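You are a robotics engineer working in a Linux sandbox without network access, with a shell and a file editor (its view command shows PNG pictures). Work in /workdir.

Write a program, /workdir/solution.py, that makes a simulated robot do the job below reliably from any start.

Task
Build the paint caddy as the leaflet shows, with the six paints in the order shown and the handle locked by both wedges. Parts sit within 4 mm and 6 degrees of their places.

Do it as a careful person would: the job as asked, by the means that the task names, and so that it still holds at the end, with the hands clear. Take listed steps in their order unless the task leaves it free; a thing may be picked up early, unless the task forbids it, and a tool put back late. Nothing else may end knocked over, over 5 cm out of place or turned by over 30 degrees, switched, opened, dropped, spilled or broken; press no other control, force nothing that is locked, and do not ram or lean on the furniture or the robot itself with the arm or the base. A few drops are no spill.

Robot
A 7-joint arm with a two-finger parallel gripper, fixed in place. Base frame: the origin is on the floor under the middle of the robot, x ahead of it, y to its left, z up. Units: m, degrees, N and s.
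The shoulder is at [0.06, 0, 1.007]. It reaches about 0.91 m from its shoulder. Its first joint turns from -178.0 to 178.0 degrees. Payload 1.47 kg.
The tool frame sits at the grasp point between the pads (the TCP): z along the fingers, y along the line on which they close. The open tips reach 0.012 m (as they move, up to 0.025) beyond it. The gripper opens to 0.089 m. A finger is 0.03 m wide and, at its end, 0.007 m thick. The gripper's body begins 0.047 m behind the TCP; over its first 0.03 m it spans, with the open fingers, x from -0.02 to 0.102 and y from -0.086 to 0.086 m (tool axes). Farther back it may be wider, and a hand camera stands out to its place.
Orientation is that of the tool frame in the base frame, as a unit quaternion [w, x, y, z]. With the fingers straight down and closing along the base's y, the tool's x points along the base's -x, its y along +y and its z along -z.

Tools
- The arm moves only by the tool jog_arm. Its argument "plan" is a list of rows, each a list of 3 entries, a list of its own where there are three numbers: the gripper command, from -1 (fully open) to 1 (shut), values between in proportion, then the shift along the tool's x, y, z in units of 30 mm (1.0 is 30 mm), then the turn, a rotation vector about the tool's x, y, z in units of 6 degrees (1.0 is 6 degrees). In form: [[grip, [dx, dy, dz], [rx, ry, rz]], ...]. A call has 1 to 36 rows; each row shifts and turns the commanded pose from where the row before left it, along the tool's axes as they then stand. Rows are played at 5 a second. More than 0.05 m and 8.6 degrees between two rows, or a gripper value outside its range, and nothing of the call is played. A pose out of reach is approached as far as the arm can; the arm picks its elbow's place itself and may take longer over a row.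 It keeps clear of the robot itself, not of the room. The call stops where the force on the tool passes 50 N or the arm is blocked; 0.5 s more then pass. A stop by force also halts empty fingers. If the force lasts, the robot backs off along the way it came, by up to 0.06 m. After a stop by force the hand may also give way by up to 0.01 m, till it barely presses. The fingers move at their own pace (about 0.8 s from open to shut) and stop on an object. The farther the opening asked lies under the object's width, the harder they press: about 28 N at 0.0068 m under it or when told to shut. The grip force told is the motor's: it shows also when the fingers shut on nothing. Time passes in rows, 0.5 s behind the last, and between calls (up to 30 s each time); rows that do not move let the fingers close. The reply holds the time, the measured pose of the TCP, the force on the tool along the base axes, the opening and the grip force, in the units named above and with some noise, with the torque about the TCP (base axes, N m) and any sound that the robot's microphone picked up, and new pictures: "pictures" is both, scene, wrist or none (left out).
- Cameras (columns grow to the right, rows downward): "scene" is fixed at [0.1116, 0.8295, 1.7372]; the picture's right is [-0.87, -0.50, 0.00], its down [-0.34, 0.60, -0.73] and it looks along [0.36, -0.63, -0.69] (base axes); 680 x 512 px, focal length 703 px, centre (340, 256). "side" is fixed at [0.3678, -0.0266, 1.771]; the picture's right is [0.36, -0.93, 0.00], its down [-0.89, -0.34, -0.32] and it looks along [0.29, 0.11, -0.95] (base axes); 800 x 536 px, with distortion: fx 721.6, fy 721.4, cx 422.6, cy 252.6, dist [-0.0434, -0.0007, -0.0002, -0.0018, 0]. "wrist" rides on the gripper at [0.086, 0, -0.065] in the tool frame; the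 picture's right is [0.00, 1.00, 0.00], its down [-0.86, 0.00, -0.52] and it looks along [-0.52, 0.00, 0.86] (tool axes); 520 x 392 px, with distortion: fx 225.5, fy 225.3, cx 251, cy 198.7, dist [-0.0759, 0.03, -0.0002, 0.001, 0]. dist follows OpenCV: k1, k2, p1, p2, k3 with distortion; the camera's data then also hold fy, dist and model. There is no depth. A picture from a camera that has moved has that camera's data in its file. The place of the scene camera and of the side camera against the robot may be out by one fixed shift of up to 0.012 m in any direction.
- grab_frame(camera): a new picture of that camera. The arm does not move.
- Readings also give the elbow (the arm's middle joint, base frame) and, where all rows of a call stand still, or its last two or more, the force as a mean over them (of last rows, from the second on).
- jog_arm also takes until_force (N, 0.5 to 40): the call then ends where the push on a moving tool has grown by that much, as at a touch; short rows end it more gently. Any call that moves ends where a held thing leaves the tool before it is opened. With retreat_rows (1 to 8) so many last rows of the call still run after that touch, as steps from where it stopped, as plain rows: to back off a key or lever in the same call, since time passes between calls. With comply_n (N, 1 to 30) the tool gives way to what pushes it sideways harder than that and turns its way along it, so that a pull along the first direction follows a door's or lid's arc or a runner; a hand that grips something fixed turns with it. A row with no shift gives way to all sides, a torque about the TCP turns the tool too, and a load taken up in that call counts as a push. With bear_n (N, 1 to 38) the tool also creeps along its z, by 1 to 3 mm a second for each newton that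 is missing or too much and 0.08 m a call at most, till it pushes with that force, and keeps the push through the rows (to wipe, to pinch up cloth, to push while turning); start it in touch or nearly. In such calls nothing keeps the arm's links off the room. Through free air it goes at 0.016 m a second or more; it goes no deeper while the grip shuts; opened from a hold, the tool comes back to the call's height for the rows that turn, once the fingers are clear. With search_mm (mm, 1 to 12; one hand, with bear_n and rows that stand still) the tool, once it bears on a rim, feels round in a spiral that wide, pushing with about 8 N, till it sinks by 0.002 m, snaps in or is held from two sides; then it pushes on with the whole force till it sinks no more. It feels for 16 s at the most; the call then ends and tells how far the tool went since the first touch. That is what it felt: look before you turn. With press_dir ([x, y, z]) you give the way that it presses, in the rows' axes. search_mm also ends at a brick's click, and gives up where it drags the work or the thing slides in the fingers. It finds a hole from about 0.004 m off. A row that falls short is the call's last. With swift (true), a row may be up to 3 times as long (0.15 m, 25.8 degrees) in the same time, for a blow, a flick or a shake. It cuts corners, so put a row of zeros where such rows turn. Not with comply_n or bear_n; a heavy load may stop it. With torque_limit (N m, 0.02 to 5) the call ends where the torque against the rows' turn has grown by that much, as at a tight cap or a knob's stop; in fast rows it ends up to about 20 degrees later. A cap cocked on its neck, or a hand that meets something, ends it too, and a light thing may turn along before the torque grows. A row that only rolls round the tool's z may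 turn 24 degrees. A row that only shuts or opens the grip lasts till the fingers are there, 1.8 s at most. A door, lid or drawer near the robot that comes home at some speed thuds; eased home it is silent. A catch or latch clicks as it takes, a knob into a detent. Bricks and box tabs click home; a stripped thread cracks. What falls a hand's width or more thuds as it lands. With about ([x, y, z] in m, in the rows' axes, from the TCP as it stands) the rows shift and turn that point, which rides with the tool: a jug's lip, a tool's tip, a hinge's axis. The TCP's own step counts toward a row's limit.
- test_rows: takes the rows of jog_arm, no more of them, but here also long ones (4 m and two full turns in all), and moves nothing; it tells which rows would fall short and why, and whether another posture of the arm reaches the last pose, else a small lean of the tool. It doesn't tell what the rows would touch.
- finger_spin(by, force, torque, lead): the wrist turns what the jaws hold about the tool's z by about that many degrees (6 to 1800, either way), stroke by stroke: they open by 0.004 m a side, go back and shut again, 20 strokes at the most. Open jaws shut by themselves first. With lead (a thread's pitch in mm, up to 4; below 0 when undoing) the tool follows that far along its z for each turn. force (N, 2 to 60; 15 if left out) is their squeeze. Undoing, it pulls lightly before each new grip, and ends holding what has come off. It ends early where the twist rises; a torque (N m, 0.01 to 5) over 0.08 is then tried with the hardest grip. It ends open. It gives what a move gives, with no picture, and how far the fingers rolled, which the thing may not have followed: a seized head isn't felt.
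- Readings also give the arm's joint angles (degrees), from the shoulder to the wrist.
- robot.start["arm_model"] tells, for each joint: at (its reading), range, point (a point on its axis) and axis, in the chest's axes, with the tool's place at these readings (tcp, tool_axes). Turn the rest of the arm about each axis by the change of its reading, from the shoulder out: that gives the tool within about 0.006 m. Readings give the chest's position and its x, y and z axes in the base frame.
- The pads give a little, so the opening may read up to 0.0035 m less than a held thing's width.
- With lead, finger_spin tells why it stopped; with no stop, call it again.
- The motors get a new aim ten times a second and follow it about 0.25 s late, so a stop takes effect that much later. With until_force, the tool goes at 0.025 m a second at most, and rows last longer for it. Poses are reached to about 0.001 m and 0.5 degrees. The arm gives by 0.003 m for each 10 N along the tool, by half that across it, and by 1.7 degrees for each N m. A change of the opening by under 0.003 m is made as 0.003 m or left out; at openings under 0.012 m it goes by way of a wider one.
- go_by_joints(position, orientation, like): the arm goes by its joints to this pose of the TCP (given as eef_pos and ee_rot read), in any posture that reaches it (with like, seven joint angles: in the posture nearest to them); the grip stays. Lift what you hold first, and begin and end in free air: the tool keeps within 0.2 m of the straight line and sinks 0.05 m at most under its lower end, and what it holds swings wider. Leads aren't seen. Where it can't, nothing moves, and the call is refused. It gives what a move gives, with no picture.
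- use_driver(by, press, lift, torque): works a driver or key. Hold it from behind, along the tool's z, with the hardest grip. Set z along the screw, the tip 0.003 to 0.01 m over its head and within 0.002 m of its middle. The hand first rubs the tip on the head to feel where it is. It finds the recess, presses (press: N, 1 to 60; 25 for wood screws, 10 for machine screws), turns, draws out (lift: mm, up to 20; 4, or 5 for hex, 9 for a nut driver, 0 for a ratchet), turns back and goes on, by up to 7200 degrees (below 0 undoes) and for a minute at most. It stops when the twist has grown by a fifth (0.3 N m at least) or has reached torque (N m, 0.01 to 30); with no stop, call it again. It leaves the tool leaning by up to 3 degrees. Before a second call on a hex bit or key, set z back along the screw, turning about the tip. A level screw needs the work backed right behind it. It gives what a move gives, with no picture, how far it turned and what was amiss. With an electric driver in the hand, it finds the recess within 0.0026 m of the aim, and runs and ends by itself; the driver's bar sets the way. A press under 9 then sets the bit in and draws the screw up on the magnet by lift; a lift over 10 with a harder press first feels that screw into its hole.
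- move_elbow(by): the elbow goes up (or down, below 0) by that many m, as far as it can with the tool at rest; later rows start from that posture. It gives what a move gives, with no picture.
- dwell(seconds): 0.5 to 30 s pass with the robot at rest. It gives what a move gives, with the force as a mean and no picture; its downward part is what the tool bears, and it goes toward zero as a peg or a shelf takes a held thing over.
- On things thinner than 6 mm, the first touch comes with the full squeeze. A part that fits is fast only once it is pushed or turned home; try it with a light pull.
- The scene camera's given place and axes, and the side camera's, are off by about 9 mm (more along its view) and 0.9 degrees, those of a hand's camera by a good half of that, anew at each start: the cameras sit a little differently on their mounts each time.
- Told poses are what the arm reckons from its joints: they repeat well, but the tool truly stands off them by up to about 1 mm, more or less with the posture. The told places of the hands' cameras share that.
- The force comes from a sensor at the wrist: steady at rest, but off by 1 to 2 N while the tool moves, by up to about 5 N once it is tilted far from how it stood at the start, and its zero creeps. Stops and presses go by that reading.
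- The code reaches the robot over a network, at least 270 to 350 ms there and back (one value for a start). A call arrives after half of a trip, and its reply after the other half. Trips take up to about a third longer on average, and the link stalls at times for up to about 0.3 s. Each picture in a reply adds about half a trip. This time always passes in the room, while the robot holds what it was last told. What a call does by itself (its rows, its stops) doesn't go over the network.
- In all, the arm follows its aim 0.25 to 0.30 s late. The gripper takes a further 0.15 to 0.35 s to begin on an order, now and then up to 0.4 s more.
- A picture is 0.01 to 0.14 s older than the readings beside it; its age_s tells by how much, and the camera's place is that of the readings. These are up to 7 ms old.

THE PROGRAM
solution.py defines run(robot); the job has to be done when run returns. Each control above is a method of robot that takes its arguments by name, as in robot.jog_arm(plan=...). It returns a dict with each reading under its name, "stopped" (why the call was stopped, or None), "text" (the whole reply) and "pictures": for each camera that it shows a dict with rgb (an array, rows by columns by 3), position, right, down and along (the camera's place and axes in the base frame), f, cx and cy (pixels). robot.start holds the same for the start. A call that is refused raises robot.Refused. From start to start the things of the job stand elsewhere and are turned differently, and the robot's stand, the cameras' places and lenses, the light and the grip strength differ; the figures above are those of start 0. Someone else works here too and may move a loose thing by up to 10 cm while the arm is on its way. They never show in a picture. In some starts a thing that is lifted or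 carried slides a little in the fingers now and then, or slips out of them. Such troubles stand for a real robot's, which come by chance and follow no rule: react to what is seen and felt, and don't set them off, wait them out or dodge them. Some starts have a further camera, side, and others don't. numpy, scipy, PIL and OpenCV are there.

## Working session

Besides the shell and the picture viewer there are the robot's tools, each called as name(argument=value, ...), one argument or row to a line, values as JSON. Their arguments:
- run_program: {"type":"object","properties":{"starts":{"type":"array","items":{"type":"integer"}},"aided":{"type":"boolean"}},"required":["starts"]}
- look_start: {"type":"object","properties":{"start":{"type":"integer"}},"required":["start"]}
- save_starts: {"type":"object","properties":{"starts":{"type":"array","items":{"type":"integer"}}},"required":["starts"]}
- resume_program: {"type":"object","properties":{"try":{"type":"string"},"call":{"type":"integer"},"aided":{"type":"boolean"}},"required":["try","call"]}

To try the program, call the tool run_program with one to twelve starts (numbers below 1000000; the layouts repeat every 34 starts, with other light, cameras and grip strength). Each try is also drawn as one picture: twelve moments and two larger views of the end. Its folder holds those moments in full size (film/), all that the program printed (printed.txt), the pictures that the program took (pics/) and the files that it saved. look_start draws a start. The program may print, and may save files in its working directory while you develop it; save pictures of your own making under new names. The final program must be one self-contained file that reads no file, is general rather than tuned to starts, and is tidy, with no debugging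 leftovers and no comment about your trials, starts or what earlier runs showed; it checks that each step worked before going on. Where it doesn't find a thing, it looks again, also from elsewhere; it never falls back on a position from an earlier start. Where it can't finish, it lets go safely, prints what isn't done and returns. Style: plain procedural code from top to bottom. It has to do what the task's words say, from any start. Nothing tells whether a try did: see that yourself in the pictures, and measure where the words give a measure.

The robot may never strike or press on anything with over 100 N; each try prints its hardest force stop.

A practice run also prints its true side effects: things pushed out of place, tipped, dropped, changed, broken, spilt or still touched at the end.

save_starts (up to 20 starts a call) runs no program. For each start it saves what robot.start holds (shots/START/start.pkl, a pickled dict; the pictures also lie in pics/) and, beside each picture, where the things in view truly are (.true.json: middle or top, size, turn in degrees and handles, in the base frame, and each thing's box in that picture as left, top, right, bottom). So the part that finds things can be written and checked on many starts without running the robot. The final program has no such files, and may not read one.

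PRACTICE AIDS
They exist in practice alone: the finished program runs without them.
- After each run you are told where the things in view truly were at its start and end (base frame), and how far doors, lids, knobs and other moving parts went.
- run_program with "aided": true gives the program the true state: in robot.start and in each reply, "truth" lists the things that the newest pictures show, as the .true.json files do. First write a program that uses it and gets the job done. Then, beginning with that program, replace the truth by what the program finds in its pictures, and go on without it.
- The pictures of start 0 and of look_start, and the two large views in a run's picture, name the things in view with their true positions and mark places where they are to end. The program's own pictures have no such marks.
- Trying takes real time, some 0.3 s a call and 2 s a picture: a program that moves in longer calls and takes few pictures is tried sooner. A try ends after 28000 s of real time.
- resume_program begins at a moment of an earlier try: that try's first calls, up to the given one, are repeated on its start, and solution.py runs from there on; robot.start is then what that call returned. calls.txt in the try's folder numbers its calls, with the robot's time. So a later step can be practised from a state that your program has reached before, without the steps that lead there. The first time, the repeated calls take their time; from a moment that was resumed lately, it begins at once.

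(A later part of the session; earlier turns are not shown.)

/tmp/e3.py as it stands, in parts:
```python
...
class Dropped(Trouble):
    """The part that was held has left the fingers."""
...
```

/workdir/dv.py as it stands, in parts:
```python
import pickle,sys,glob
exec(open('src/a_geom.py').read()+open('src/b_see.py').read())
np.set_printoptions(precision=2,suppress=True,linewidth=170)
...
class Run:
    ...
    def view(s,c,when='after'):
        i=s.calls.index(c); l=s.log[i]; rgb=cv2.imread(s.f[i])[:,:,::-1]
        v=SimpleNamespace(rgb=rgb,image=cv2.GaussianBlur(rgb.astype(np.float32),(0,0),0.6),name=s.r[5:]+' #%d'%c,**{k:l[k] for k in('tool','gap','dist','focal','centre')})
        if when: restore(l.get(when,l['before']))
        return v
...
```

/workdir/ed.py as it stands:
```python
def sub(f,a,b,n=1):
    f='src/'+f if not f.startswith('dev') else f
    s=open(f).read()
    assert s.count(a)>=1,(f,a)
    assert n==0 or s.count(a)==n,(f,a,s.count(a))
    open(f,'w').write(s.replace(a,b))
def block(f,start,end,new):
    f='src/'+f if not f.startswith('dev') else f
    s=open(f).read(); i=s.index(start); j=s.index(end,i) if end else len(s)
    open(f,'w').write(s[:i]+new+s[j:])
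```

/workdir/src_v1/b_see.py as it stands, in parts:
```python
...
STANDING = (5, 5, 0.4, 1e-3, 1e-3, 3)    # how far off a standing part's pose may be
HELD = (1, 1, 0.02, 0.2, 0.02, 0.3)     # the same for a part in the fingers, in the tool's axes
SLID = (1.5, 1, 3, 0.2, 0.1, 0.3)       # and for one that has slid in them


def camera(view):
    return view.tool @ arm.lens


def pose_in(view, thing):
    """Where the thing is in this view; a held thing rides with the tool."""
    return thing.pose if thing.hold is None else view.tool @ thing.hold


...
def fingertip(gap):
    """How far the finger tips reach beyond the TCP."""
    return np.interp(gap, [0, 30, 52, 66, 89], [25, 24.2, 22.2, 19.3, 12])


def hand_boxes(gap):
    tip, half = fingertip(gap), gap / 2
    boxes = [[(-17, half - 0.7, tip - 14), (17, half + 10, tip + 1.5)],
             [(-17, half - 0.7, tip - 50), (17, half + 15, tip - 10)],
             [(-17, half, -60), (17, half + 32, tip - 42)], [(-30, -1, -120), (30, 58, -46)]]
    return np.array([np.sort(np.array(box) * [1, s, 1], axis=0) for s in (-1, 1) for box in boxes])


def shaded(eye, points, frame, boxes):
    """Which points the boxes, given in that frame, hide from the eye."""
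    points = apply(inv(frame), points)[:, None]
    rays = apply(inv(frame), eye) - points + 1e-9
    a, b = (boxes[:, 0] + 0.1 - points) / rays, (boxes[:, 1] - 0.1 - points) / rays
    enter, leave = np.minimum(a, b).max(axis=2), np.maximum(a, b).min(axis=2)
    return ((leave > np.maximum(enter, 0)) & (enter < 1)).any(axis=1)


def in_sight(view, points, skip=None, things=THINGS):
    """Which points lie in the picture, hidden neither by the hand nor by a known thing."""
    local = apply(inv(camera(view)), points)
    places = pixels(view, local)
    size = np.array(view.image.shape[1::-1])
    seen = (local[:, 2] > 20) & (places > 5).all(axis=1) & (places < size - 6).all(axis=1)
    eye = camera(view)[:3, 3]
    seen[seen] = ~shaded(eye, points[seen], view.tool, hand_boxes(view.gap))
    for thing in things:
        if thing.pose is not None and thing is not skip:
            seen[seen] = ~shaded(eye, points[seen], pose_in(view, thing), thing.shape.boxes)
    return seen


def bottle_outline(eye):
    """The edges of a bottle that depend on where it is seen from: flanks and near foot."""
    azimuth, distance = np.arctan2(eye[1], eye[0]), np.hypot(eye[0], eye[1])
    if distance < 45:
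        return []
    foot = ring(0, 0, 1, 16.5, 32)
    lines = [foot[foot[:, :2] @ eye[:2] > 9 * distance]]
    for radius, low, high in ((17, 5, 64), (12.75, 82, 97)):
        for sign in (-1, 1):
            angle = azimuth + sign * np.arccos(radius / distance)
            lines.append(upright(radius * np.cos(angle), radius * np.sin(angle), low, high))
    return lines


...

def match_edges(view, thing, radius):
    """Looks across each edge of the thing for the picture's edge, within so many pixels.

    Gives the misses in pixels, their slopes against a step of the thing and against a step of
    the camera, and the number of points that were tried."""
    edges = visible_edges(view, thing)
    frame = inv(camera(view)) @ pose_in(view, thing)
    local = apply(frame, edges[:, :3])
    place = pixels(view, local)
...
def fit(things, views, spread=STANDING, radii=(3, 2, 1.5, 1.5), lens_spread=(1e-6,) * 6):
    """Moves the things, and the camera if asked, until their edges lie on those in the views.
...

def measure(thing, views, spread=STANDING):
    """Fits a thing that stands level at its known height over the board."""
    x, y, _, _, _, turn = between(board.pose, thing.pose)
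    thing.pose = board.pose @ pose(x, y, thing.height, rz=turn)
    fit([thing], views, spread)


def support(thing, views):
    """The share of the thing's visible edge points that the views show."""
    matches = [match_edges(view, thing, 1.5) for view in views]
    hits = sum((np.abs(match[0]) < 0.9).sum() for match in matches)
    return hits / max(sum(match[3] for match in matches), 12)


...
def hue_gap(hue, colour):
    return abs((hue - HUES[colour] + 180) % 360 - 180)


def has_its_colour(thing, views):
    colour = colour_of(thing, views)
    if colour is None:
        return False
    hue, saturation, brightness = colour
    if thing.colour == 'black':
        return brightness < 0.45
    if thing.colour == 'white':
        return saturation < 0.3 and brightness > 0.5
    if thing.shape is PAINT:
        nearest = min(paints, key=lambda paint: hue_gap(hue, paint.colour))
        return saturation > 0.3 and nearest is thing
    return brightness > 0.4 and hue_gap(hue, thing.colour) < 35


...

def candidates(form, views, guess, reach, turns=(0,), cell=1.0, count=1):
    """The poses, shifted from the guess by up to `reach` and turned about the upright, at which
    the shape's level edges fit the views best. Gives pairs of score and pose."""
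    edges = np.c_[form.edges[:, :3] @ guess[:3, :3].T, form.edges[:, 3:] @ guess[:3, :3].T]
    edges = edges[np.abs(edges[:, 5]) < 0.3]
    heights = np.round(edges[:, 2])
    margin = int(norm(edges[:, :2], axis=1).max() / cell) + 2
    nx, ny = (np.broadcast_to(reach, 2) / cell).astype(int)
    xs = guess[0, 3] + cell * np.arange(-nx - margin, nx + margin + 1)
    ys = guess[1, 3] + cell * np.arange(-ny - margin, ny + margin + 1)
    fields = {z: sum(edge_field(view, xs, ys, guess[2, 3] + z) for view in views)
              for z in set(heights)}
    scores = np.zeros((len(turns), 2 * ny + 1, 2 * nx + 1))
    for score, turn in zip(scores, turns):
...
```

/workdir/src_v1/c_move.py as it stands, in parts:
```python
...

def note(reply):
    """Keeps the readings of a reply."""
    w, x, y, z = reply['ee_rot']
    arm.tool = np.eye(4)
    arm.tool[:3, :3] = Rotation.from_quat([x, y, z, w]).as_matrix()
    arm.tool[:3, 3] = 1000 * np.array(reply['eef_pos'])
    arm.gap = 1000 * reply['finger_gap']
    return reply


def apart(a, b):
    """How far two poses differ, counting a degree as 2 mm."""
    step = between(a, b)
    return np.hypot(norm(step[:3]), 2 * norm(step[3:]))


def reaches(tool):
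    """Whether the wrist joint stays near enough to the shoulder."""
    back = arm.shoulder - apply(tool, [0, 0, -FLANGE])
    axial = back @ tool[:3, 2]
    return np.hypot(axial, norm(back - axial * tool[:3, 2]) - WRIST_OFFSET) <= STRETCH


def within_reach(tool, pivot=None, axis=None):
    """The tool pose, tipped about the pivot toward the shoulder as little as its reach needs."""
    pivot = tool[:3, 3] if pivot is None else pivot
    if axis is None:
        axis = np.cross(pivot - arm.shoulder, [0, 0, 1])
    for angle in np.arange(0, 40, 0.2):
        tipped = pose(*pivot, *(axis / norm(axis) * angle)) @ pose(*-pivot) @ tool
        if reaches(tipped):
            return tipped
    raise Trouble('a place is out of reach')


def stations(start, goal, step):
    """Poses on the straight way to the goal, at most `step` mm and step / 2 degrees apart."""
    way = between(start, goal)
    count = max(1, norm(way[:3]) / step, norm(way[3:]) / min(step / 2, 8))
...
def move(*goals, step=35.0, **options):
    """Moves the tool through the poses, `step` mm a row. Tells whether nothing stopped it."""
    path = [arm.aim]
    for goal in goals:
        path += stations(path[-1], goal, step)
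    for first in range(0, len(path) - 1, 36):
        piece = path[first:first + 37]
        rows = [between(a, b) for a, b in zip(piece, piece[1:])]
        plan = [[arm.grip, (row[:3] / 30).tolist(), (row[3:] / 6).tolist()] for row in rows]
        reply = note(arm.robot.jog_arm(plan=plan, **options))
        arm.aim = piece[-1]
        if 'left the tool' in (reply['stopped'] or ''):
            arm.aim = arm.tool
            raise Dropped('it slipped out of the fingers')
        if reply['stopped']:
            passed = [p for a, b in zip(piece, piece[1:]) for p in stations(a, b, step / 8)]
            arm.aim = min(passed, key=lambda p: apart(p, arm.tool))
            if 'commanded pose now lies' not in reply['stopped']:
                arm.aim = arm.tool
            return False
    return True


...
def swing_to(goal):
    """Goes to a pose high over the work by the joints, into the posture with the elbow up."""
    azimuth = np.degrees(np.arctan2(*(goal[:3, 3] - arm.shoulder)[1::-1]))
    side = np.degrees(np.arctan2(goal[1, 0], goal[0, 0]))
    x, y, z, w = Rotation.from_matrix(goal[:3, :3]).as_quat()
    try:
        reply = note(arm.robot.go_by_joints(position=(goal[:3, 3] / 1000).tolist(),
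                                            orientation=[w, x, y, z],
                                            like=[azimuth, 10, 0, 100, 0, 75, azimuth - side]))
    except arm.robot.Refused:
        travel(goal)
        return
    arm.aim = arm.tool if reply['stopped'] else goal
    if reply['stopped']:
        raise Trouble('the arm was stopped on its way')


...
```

View /workdir/pics/a.png

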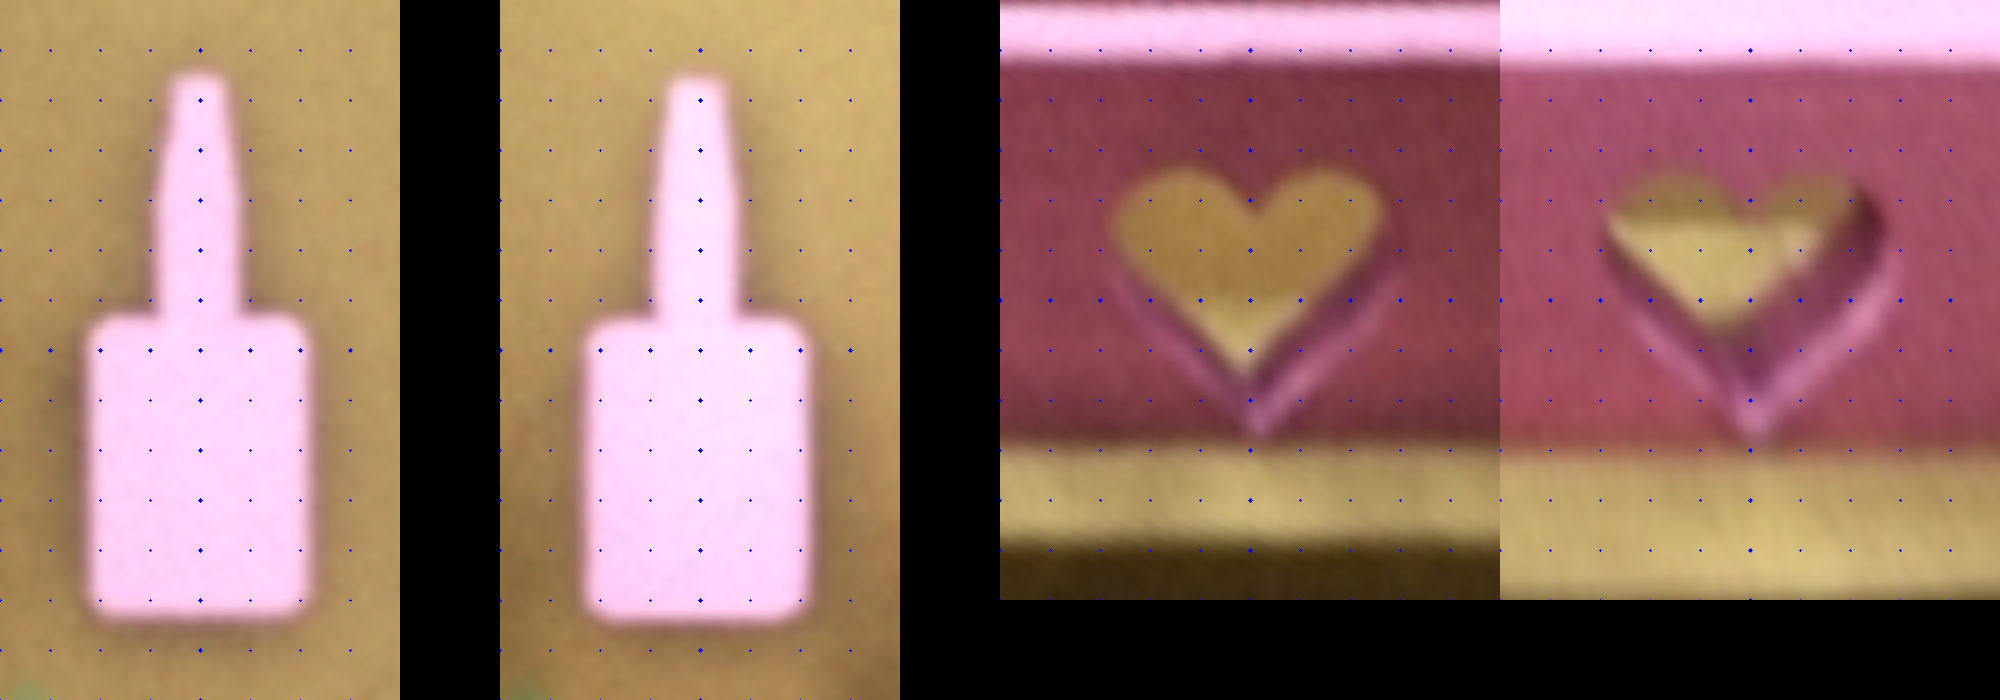

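View /workdir/pics/b.png

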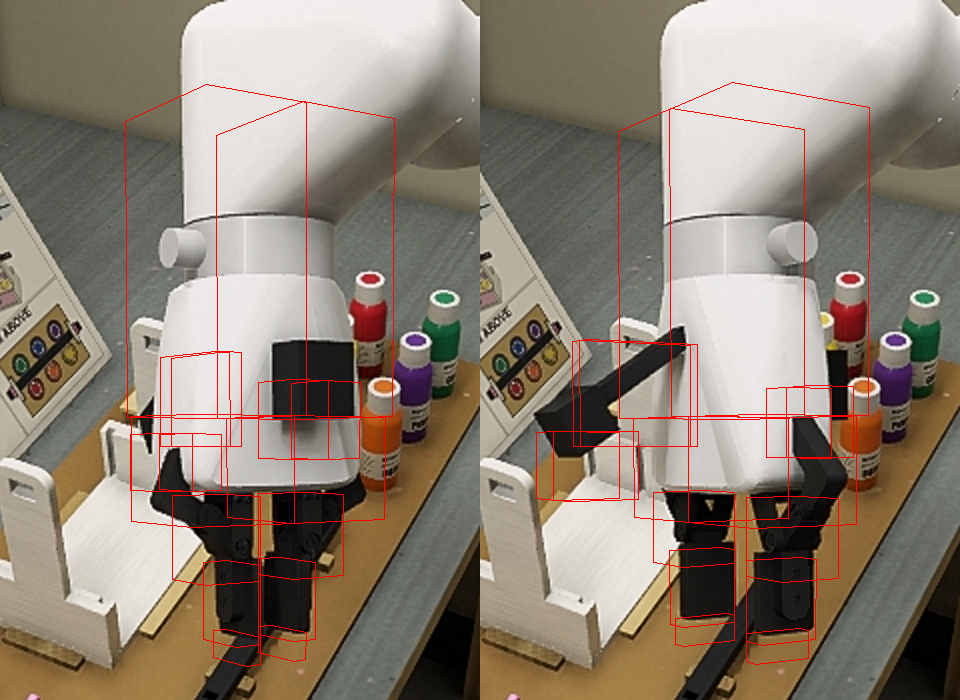

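```bash
cd /workdir && cat > src/a_geom.py <<'E'
"""Builds the paint caddy: sides and divider, deck, six paints, handle, two wedges.

Lengths are in mm and angles in degrees; a pose is a 4 x 4 matrix in the robot's base frame.
A part's own frame lies under its middle, with y along its length and z up.
Parts are found by fitting their edges to pictures of the wrist camera, carried low, and put in
by feel. A part that has moved or fallen is looked for, stood up again and taken afresh.
"""
from itertools import product
from types import SimpleNamespace

import cv2
import numpy as np
from scipy.ndimage import maximum_filter1d
from scipy.optimize import linear_sum_assignment
from scipy.sparse import coo_matrix
from scipy.sparse.csgraph import dijkstra
from scipy.spatial.transform import Rotation


class Trouble(Exception):
    """A step did not work."""


# ---------------------------------------------------------------- poses

inv = np.linalg.inv
norm = np.linalg.norm


def pose(x=0.0, y=0.0, z=0.0, rx=0.0, ry=0.0, rz=0.0):
    """A shift, with a turn given as a rotation vector."""
    matrix = np.eye(4)
    matrix[:3, :3] = Rotation.from_rotvec([rx, ry, rz], degrees=True).as_matrix()
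    matrix[:3, 3] = x, y, z
    return matrix


def between(a, b):
    """The six numbers of the pose that leads from a to b, in a's axes."""
    step = inv(a) @ b
    return np.r_[step[:3, 3], Rotation.from_matrix(step[:3, :3]).as_rotvec(degrees=True)]


def apart(a, b):
    """How far two poses differ, counting a degree as 2 mm."""
    step = between(a, b)
    return np.hypot(norm(step[:3]), 2 * norm(step[3:]))


def apply(matrix, points):
    return np.asarray(points) @ matrix[:3, :3].T + matrix[:3, 3]


def about(point, rx=0.0, ry=0.0, rz=0.0):
    """A turn about a point."""
    return pose(*point, rx, ry, rz) @ pose(*np.negative(point))


def hand(x=0.0, y=0.0, z=0.0, side=0.0):
    """The tool pointing down, with its camera standing out toward the azimuth `side`."""
    return pose(x, y, z, rz=side) @ pose(rx=180)


def slant(direction):
    """The angle between a unit vector and the upright."""
    return np.degrees(np.arccos(np.clip(direction[2], -1, 1)))


# ---------------------------------------------------------------- the kit

def polyline(corners, spacing=4.0):
    """Points along a line through the corners, each with its direction: rows of six numbers."""
    rows = []
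    for a, b in zip(np.array(corners[:-1], float), np.array(corners[1:], float)):
        count = max(2, round(norm(b - a) / spacing))
        margin = min(1.5 / norm(b - a), 0.25)
        for t in np.linspace(margin, 1 - margin, count):
            rows.append(np.r_[a + t * (b - a), (b - a) / norm(b - a)])
    return np.array(rows)


def level(z, corners, spacing=4.0):
    return polyline([(x, y, z) for x, y in corners], spacing)


def upright(x, y, low, high):
    return polyline([(x, y, low), (x, y, high)], 7.0)


def ring(x, y, z, radius, count=20):
    angle = (np.arange(count) + 0.5) * 2 * np.pi / count
    cos, sin = np.cos(angle), np.sin(angle)
    return np.c_[x + radius * cos, y + radius * sin, z + 0 * cos, -sin, cos, 0 * cos]


def skin_of(boxes, spacing=2.5):
    """Points all over the faces of boxes, each of which is given by two corners."""
    faces = []
    for low, high in boxes:
        ticks = [np.linspace(a, b, int((b - a) / spacing) + 2) for a, b in zip(low, high)]
        for axis in range(3):
            face = [line[[0, -1]] if k == axis else line for k, line in enumerate(ticks)]
            faces.append(np.stack(np.meshgrid(*face), axis=-1).reshape(-1, 3))
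    return np.vstack(faces)


def shape(edges, boxes, face, whole=(), turns=(0, 180), flips=(0,)):
    """A shape from the edges, solid boxes and face points of its quarter at x, y >= 0.

    turns and flips: the angles about z and y by which it comes to look the same."""
    signs = [np.array([sx, sy, 1.0]) for sx in (-1, 1) for sy in (-1, 1)]
    boxes = np.unique([np.sort(np.array(box) * s, axis=0) for s in signs for box in boxes], axis=0)
    middle = np.array([0, 0, boxes[:, 1, 2].max() / 2])
    return SimpleNamespace(
        edges=np.vstack([line * np.r_[s, s] for s in signs for line in edges] + list(whole)),
        face=np.vstack([np.array(face) * s for s in signs]), boxes=boxes, skin=skin_of(boxes),
        middle=middle, twins=[about(middle, ry=flip) @ pose(rz=turn)
                              for flip in flips for turn in turns])


def board_shape():
    """The work board with its rails, pegs, stands and the jig."""
    blocks = ([(x + side, 255, 3.5, 65, 12) for x in (0, 55, 110) for side in (-7, 7)]
              + [(78, y, 42, 4, 10) for y in (-228, -282)] + [(-95, y, 18, 6, 10) for y in (-70, 70)]
              + [(-90, y, 15, 12, 26) for y in (215, 290)] + [(x, 0, 6, 57, 8) for x in (-17, 107)]
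              + [(45, y, 33, 6, 8) for y in (-102, 102)] + [(0, 0, 150, 380, 0)])
    corners = np.array([(1, 1), (1, -1), (-1, -1), (-1, 1), (1, 1)])
    boxes = np.array([[(x - dx, y - dy, -4), (x + dx, y + dy, top)] for x, y, dx, dy, top in blocks])
    return SimpleNamespace(
        edges=np.vstack([level(top, corners * (dx, dy) + (x, y), 16) for x, y, dx, dy, top in blocks]),
        boxes=boxes[:-1], skin=skin_of(boxes))


BOARD = board_shape()
BASE = shape(
    [level(60, [(24, 95), (55, 95), (55, 80), (50.2, 80), (50.2, 85.8), (43.8, 85.8), (43.8, 80),
                (3.2, 80)]),
     level(9, [(55, 0), (55, 78)], 7), level(9, [(6, 80), (42, 80)], 7)]
    + [upright(x, 80, 12, 58) for x in (3.2, 43.8, 50.2, 55)] + [upright(55, 95, 12, 58)]
    + [upright(21.8, y, 66, 162) for y in (86, 95)]
    + [level(174, [(0, y), (10, y)]) for y in (86, 95)]
    + [polyline([(0, y, 150), (9.3, y, 150), (9.3, y, 164), (0, y, 164)]) for y in (86, 95)],
    [[(-55, -95, 0), (55, 95, 9)], [(3.2, 80, 0), (43.8, 95, 60)], [(50.2, 80, 0), (55, 95, 60)],
     [(-55, 85.8, 0), (55, 95, 60)], [(-21.8, 86, 0), (21.8, 95, 150)],
     [(9.3, 86, 0), (21.8, 95, 168)], [(-16, 86, 164), (16, 95, 174)]],
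    [(x, 90, 60) for x in (30, 38, 46)] + [(5, 90, 174)])
PANEL = shape(
    [level(z, [(3, 0), (3, 84)], 6) for z in (0, 50.2)]
    + [level(z, [(0, 85), (2.5, 85)]) for z in (0, 50.2)] + [upright(3, 85, 4, 48)],
    [[(-3, -85, 0), (3, 85, 50.2)]], [(0, y, z) for y in range(20, 80, 15) for z in (10, 25, 40)],
    flips=(0, 180))
HEART = shape([polyline([(3, 0, 12), (3, 14.3, 27.5)], 2), polyline([(3, 5, 38), (3, 0, 33.5)], 2)],
              PANEL.boxes, PANEL.face)
DECK = shape(
    [level(z, [(55, 0), (55, 95), (22.5, 95), (22.5, 85.5), (0, 85.5)], 5) for z in (0, 6)],
    [[(-55, -85.5, 0), (55, 85.5, 6)], [(22.5, -95, 0), (55, 95, 6)]],
    [(x, y, 6) for x in (0, 48) for y in (27, 78)],
    [ring(x, y, z, 18) for x in (-23.5, 23.5) for y in (-54, 0, 54) for z in (0, 6)],
    flips=(0, 180))
PAINT = shape(
    [], [[(-x, -y, 0), (x, y, 72)] for x, y in ((16.5, 7), (13, 13), (7, 16.5))]
    + [[(-x, -y, 70), (x, y, 100)] for x, y in ((12.5, 7), (7, 12.5))],
    [(3, 3, 100), (14, 5, 70), (5, 14, 70), (11, 11, 55)],
    [ring(0, 0, 100, 12.75), ring(0, 0, 100, 8.7, 16)], turns=range(0, 360, 15))
HANDLE = shape(
    [line for z in (0, 12) for line in (
        level(z, [(8.9, 0), (8.9, 108)], 6), level(z, [(0, 113.9), (5, 113.9)], 2),
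        level(z, [(0, 95.6), (4.85, 95.6), (4.85, 103.1), (0, 103.1)]))],
    [[(-8.9, -113.9, 0), (8.9, 113.9, 12)]], [(3, y, 6) for y in range(20, 90, 15)], flips=(0, 180))
WEDGE = shape(
    [level(54, [(0, 3), (9, 3)], 2), level(54, [(10.8, 0), (10.8, 2.5)]),
     polyline([(10.8, 3, 26), (10.8, 3, 52)]), level(24, [(4.5, 3), (9.5, 3)], 2),
     polyline([(0, 3, 0), (2.7, 3, 0), (4.1, 3, 12), (4.1, 3, 24)])],
    [[(-10.8, -3, 24), (10.8, 3, 54)], [(-3.5, -3, 0), (3.5, 3, 25)]],
    [(x, 0, z) for x in (2, 6) for z in (30, 39, 48)] + [(1, 0, 14)])
LEAFLET = skin_of([[(x, -300, z - 5), (x + 40, 300, z)]
                   for x, z in ((175, 60), (205, 120), (235, 180), (265, 240))], 4)

HUES = {'red': 355, 'orange': 30, 'yellow': 53, 'green': 150, 'blue': 218, 'purple': 277,
        'pink': 327, 'wood': 45}


def part(name, form, colour, rack=None, seat=None, home=None):
    """A thing. Its places: `rack` at the start and `home` to stand it down, both on the board, and
    `seat` in the base. Its state: `height` over the board while it stands level, else None; `hold`,
    its pose on the tool while it is held; `lost` while its pose is no more than a guess."""
    return SimpleNamespace(name=name, shape=form, colour=colour, rack=rack, seat=seat,
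                           home=rack if home is None else home, pose=None, hold=None, views=[],
                           height=0.0 if rack is None else rack[2, 3], lost=False, done=False)


CLEARING = pose(-42, 255)    # a bare strip of the board
board = part('work board', BOARD, 'wood')
base = part('base', BASE, 'white', pose(45, 0, 0))
panels = [part('front side', PANEL, 'pink', pose(0, 255, 0), pose(-47, 0, 9), CLEARING),
          part('back side', PANEL, 'pink', pose(55, 255, 0), pose(47, 0, 9), CLEARING),
          part('divider', PANEL, 'wood', pose(110, 255, 0), pose(0, 0, 9), CLEARING)]
deck = part('deck', DECK, 'wood', pose(78, -255, 10), pose(0, 0, 60))
paints = [part(colour + ' paint', PAINT, colour, None, pose(x, y, 9), CLEARING @ pose(y=-110))
          for x, row in ((23.5, ('green', 'blue', 'purple')), (-23.5, ('red', 'orange', 'yellow')))
          for y, colour in zip((54, 0, -54), row)]
handle = part('handle', HANDLE, 'black', pose(-95, 0, 10), pose(0, 0, 150))
wedges = [part('left wedge', WEDGE, 'pink', pose(-90, 290, 2), pose(0, 99.3, 138)),
          part('right wedge', WEDGE, 'pink', pose(-90, 215, 2), pose(0, -99.3, 138))]
STEPS = panels + [deck] + paints + [handle] + wedges
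THINGS = [board, base] + STEPS
RACKED = [thing for thing in THINGS if thing.rack is not None]
KIT = SimpleNamespace(
    edges=np.vstack([BOARD.edges[BOARD.edges[:, 2] == 0]] + [
        thing.shape.edges[thing.shape.edges[:, 2] > 2][::3] + np.r_[thing.rack[:3, 3], 0, 0, 0]
        for thing in RACKED]),
    boxes=np.vstack([BOARD.boxes] + [thing.shape.boxes + thing.rack[:3, 3] for thing in RACKED]))

# tool: the measured pose of the TCP. aim: its commanded pose. lens: the camera's pose on the tool.
arm = SimpleNamespace(robot=None, shoulder=None, tool=None, aim=None, grip=-1.0, gap=0.0,
                      lens=None, mounts=[], held=None, width=0.0)


E
cat > /tmp/e1.py <<'E'
from ed import *
f='b_see.py'
sub(f,'''SLID = (1.5, 1, 3, 0.2, 0.1, 0.3)       # and for one that has slid in them
''','''SLID = (2, 1, 3, 0.2, 2, 0.3)           # for one that has slid in them
FALLEN = (5, 5, 5, 5, 5, 5)             # and for one that lies anyhow
''')
block(f,'def hand_boxes','def shaded','''def hand_boxes(gap, rim=0.0):
    """Finger tips, pads, links and knuckles, then palm, wrist, side box, camera and its stalk."""
    tip, half = fingertip(gap), gap / 2
    boxes = [[(-15.5, half, tip - 14), (15.5, half + 8, tip)],
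             [(-15.5, half, tip - 45), (15.5, half + 14, tip - 10)],
             [(-15.5, half, -40), (15.5, half + 27, tip - 42)],
             [(-15.5, half, -85), (15.5, half + 42, -32)],
             [(-30, 0, -150), (30, 48, -47)], [(-42, 0, -280), (42, 42, -150)],
             [(-58, 0, -116), (-30, 20, -79)], [(70, 0, -92), (103, 20, -61)],
             [(30, 0, -135), (90, 8, -85)]]
    boxes = np.array(boxes) + [[-rim], [rim]]
    return np.array([np.sort(box * [1, s, 1], axis=0) for box in boxes for s in (-1, 1)])


''')
sub(f,'hand_boxes(view.gap))','hand_boxes(view.gap, 1.2)[:10])')
sub(f,'if thing.pose is not None and thing is not skip:','if thing.pose is not None and not thing.lost and thing is not skip:')
block(f,'def bottle_outline','def match_edges','''def edges_from(form, eye):
    """A shape's edges as seen from there. A bottle shows its flanks and the near side of its ends."""
    if form is not PAINT:
        return form.edges
    azimuth, distance = np.arctan2(eye[1], eye[0]), np.hypot(eye[0], eye[1])
    lines = [form.edges] if eye[2] > 115 else []
    if distance < 45:
        return np.vstack(lines + [np.zeros((0, 6))])
    for end in [ring(0, 0, 1, 16.5, 32)] + ([] if lines else [ring(0, 0, 100, 12.75)]):
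        lines.append(end[end[:, :2] @ eye[:2] > 6 * distance])
    for radius, low, high in ((17, 5, 64), (12.75, 82, 97)):
        for sign in (-1, 1):
            angle = azimuth + sign * np.arccos(radius / distance)
            lines.append(upright(radius * np.cos(angle), radius * np.sin(angle), low, high))
    return np.vstack(lines)


def visible_edges(view, thing):
    """The thing's edge points that this view should show, in the thing's frame."""
    frame = pose_in(view, thing)
    edges = edges_from(thing.shape, apply(inv(frame), camera(view)[:3, 3]))
    skip = thing if thing.shape is PAINT else None
    return edges[in_sight(view, apply(frame, edges[:, :3]), skip)]


''')
block(f,'def measure','def support','''def measure(thing, views, spread=STANDING):
    """Fits a thing that stands level at its known height over the board."""
    thing.pose = standing(thing.pose, thing.height)
    fit([thing], views, spread)


def standing(place, height):
    """The pose, set level at a height over the board."""
    x, y, _, _, _, turn = between(board.pose, place)
    return board.pose @ pose(x, y, height, rz=turn)


''')
sub(f,'return brightness > 0.4 and hue_gap(hue, thing.colour) < 35','return brightness > 0.3 and hue_gap(hue, thing.colour) < 38')
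sub(f,'''    edges = edges[np.abs(edges[:, 5]) < 0.3]
''','''    edges = edges[(np.abs(edges[:, 5]) < 0.3) & (edges[:, 2] >= lowest)]
''')
sub(f,'cell=1.0, count=1):','cell=1.0, count=1, lowest=0):')
f='c_move.py'
block(f,'def note','def reaches','''def note(reply):
    """Keeps the readings of a reply, and notices when a held thing is gone."""
    w, x, y, z = reply['ee_rot']
    arm.tool = np.eye(4)
    arm.tool[:3, :3] = Rotation.from_quat([x, y, z, w]).as_matrix()
    arm.tool[:3, 3] = 1000 * np.array(reply['eef_pos'])
    arm.gap = 1000 * reply['finger_gap']
    if arm.held and (arm.gap < arm.width - 3.5 or 'left the tool' in (reply['stopped'] or '')):
        arm.aim, arm.held.lost = arm.tool, True
        leave(arm.held)
        raise Trouble('it slipped out of the fingers')
    return reply


def held_at(thing):
    return arm.tool @ thing.hold


def leave(thing):
    """From now on the thing no longer rides with the tool."""
    thing.pose, thing.hold, thing.views, arm.held = held_at(thing), None, [], None


def bearing(tool):
    """The azimuth of the tool from the shoulder."""
    return np.degrees(np.arctan2(*(tool[:3, 3] - arm.shoulder)[1::-1]))


def attitude(tool):
    """How the hand leans, as a rotation vector's x and y, and the azimuth of its camera."""
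    axis = np.cross([0, 0, -1], tool[:3, 2])
    lean = axis / max(norm(axis), 1e-9) * slant(-tool[:3, 2])
    plumb = pose(0, 0, 0, *-lean) @ tool
    side = np.degrees(np.arctan2(plumb[1, 0], plumb[0, 0]))
    return np.r_[lean[:2], (side - bearing(tool) + 180) % 360 - 180 + bearing(tool)]


''')
sub(f,"tipped = pose(*pivot, *(axis / norm(axis) * angle)) @ pose(*-pivot) @ tool","tipped = about(pivot, *(axis / norm(axis) * angle)) @ tool")
sub(f,'''        if 'left the tool' in (reply['stopped'] or ''):
            arm.aim = arm.tool
            raise Dropped('it slipped out of the fingers')
''','')
sub(f,'''    azimuth = np.degrees(np.arctan2(*(goal[:3, 3] - arm.shoulder)[1::-1]))
    side = np.degrees(np.arctan2(goal[1, 0], goal[0, 0]))
''','''    azimuth, side = bearing(goal), attitude(goal)[2]
''')
E
PYTHONPATH=. python /tmp/e1.py
cat > src/c_route.py <<'E'
# ---------------------------------------------------------------- keeping clear

CELL, REACH_OF_MAP = 1.5, 400    # the height map's cell, and half its width in cells


def cells_of(points):
    return tuple(np.clip(np.round(points[:, :2] / CELL).astype(int) + REACH_OF_MAP,
                         0, 2 * REACH_OF_MAP).T)


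def relief(skip=None, margin=1):
    """A map of the heights over the board, with every thing widened by `margin` cells."""
    heights = np.full((2 * REACH_OF_MAP + 1,) * 2, -9, np.float32)
    skins = [apply(inv(board.pose) @ thing.pose, thing.shape.skin) for thing in THINGS
             if thing is not skip and thing.pose is not None and thing.hold is None and not thing.lost]
    for skin in skins + [LEAFLET]:
        np.maximum.at(heights, cells_of(skin), skin[:, 2])
    return cv2.dilate(heights, np.ones((2 * margin + 1,) * 2, np.uint8))


def headroom(heights, place, skin):
    """How far a body at that pose could sink before it meets the height map."""
    points = apply(inv(board.pose) @ place, skin)
    return (points[:, 2] - heights[cells_of(points)]).min()


@cache
def hand_skin(gap):
    boxes = hand_boxes(gap)
    return np.vstack([skin_of(boxes[:4], 4), skin_of(boxes[4:], 8)])


def can_pose(tool):
    """Whether the arm can put the hand like this, with its wrist joints short of their ends."""
    lean = slant(-tool[:3, 2])
    return (lean < 82 and reaches(tool) and reaches(pose(z=20) @ tool)
            and abs(attitude(tool)[2] - bearing(tool)) < 165 - lean / 2)


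def lowest_flight(heights, xs, ys, underside):
    """For a body whose origin is over the grid of xs and ys: the least height that clears the map."""
    step = xs[1] - xs[0]
    shifts = np.round(underside[:, :2] / step).astype(int)
    margin = np.abs(shifts).max()
    low = np.full((2 * margin + 1,) * 2, np.inf)
    np.minimum.at(low, tuple((shifts + margin).T), underside[:, 2])
    wide = [line[0] + step * np.arange(-margin, len(line) + margin) for line in (xs, ys)]
    grid = np.stack(np.meshgrid(*wide, indexing='ij'), axis=-1)
    ground = heights[cells_of(grid.reshape(-1, 2))].reshape(grid.shape[:2])
    flight = np.full((len(xs), len(ys)), -np.inf)
    for i, j in np.argwhere(low < 190):
        np.maximum(flight, ground[i:i + len(xs), j:j + len(ys)] - low[i, j], out=flight)
    return flight


def cheapest_path(flight, toll, first, last):
    """Through a stack of grids, one for each attitude of the hand. Gives the nodes' indices."""
    number = np.arange(flight.size).reshape(flight.shape)
    whole, head, tail = slice(None), slice(None, -1), slice(1, None)
    links = [((whole, head, whole), (whole, tail, whole), 3), ((whole, whole, head), (whole, whole, tail), 3),
             ((whole, head, head), (whole, tail, tail), 4.2), ((whole, head, tail), (whole, tail, head), 4.2),
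             ((head, whole, whole), (tail, whole, whole), 9)]
    costs = [length * (toll[a] + toll[b]) + 4 * abs(flight[a] - flight[b]) for a, b, length in links]
    ends = [np.concatenate([number[link[k]].ravel() for link in links]) for k in (0, 1)]
    graph = coo_matrix((np.concatenate([cost.ravel() for cost in costs]), ends), (flight.size,) * 2)
    onward = dijkstra(graph, directed=False, indices=number[last], return_predecessors=True)[1]
    path = [number[first]]
    while path[-1] != number[last]:
        path.append(onward[path[-1]])
    return np.unravel_index(path, flight.shape)


def low_way(thing, goal, clearance):
    """Poses that take the held thing to over the goal by a way that keeps it low and over the board,
    so that a fall does the least harm."""
    hold = thing.hold @ pose(*thing.shape.middle)
    tools = arm.aim, goal @ inv(thing.hold)
    begin, end = (apply(inv(board.pose), (tool @ hold)[:3, 3]) for tool in tools)
    ends = [attitude(tool) for tool in tools]
    turns = []
    for rx, ry, side in np.linspace(*ends, 2 + int(norm(ends[1] - ends[0]) / 12)):
        turn = inv(board.pose) @ pose(rx=rx, ry=ry) @ hand(side=side) @ hold
        turns.append(pose(*-turn[:3, 3]) @ turn)
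    xs, ys = (end[k] + 3 * np.arange((min(begin[k], end[k]) - end[k]) // 3 - 45,
                                     (max(begin[k], end[k]) - end[k]) // 3 + more)
              for k, more in ((0, 20), (1, 45)))
    heights = relief(margin=2)
    heights[heights < 0] = 25
    flight = np.array([lowest_flight(heights, xs, ys, np.vstack([
        apply(turn, thing.shape.skin - thing.shape.middle) - [0, 0, clearance],
        apply(turn @ inv(hold), hand_skin(round(arm.gap))) - [0, 0, 8]])) for turn in turns])
    nodes = [(k, np.abs(xs - point[0]).argmin(), np.abs(ys - point[1]).argmin())
             for k, point in ((0, begin), (len(turns) - 1, end))]
    # Where it begins and ends, the thing may well be closer to something than the map's margin.
    for (k, i, j), point in zip(nodes, (begin, end)):
        near = flight[k, i - 2:i + 3, j - 2:j + 3]
        near[:] = np.minimum(near, max(near.min(), point[2]))
    berth = np.array([cv2.dilate(layer, np.ones((7, 7), np.uint8)) for layer in flight])
    toll = 1 + (flight + berth / 2 - 1.5 * flight.min(axis=(1, 2), keepdims=True)) / 20
    k, i, j = cheapest_path(flight, toll, *nodes)
    z = maximum_filter1d(flight[k, i, j], 5)
    z[-3:] = np.maximum(z[-3:], end[2])
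    places = [pose(begin[0], begin[1], z[0]) @ turns[0]] + [
        pose(xs[i[n]], ys[j[n]], z[n]) @ turns[k[n]] for n in [*range(2, len(z) - 1, 2), -1]]
    return [board.pose @ place @ pose(*-thing.shape.middle) for place in places]


E
sed -i 's/^from itertools import product/from functools import cache\nfrom itertools import product/' src/a_geom.py; ls src
```

```text
a_geom.py
b_see.py
c_move.py
c_route.py
d_find.py
e_build.py
```

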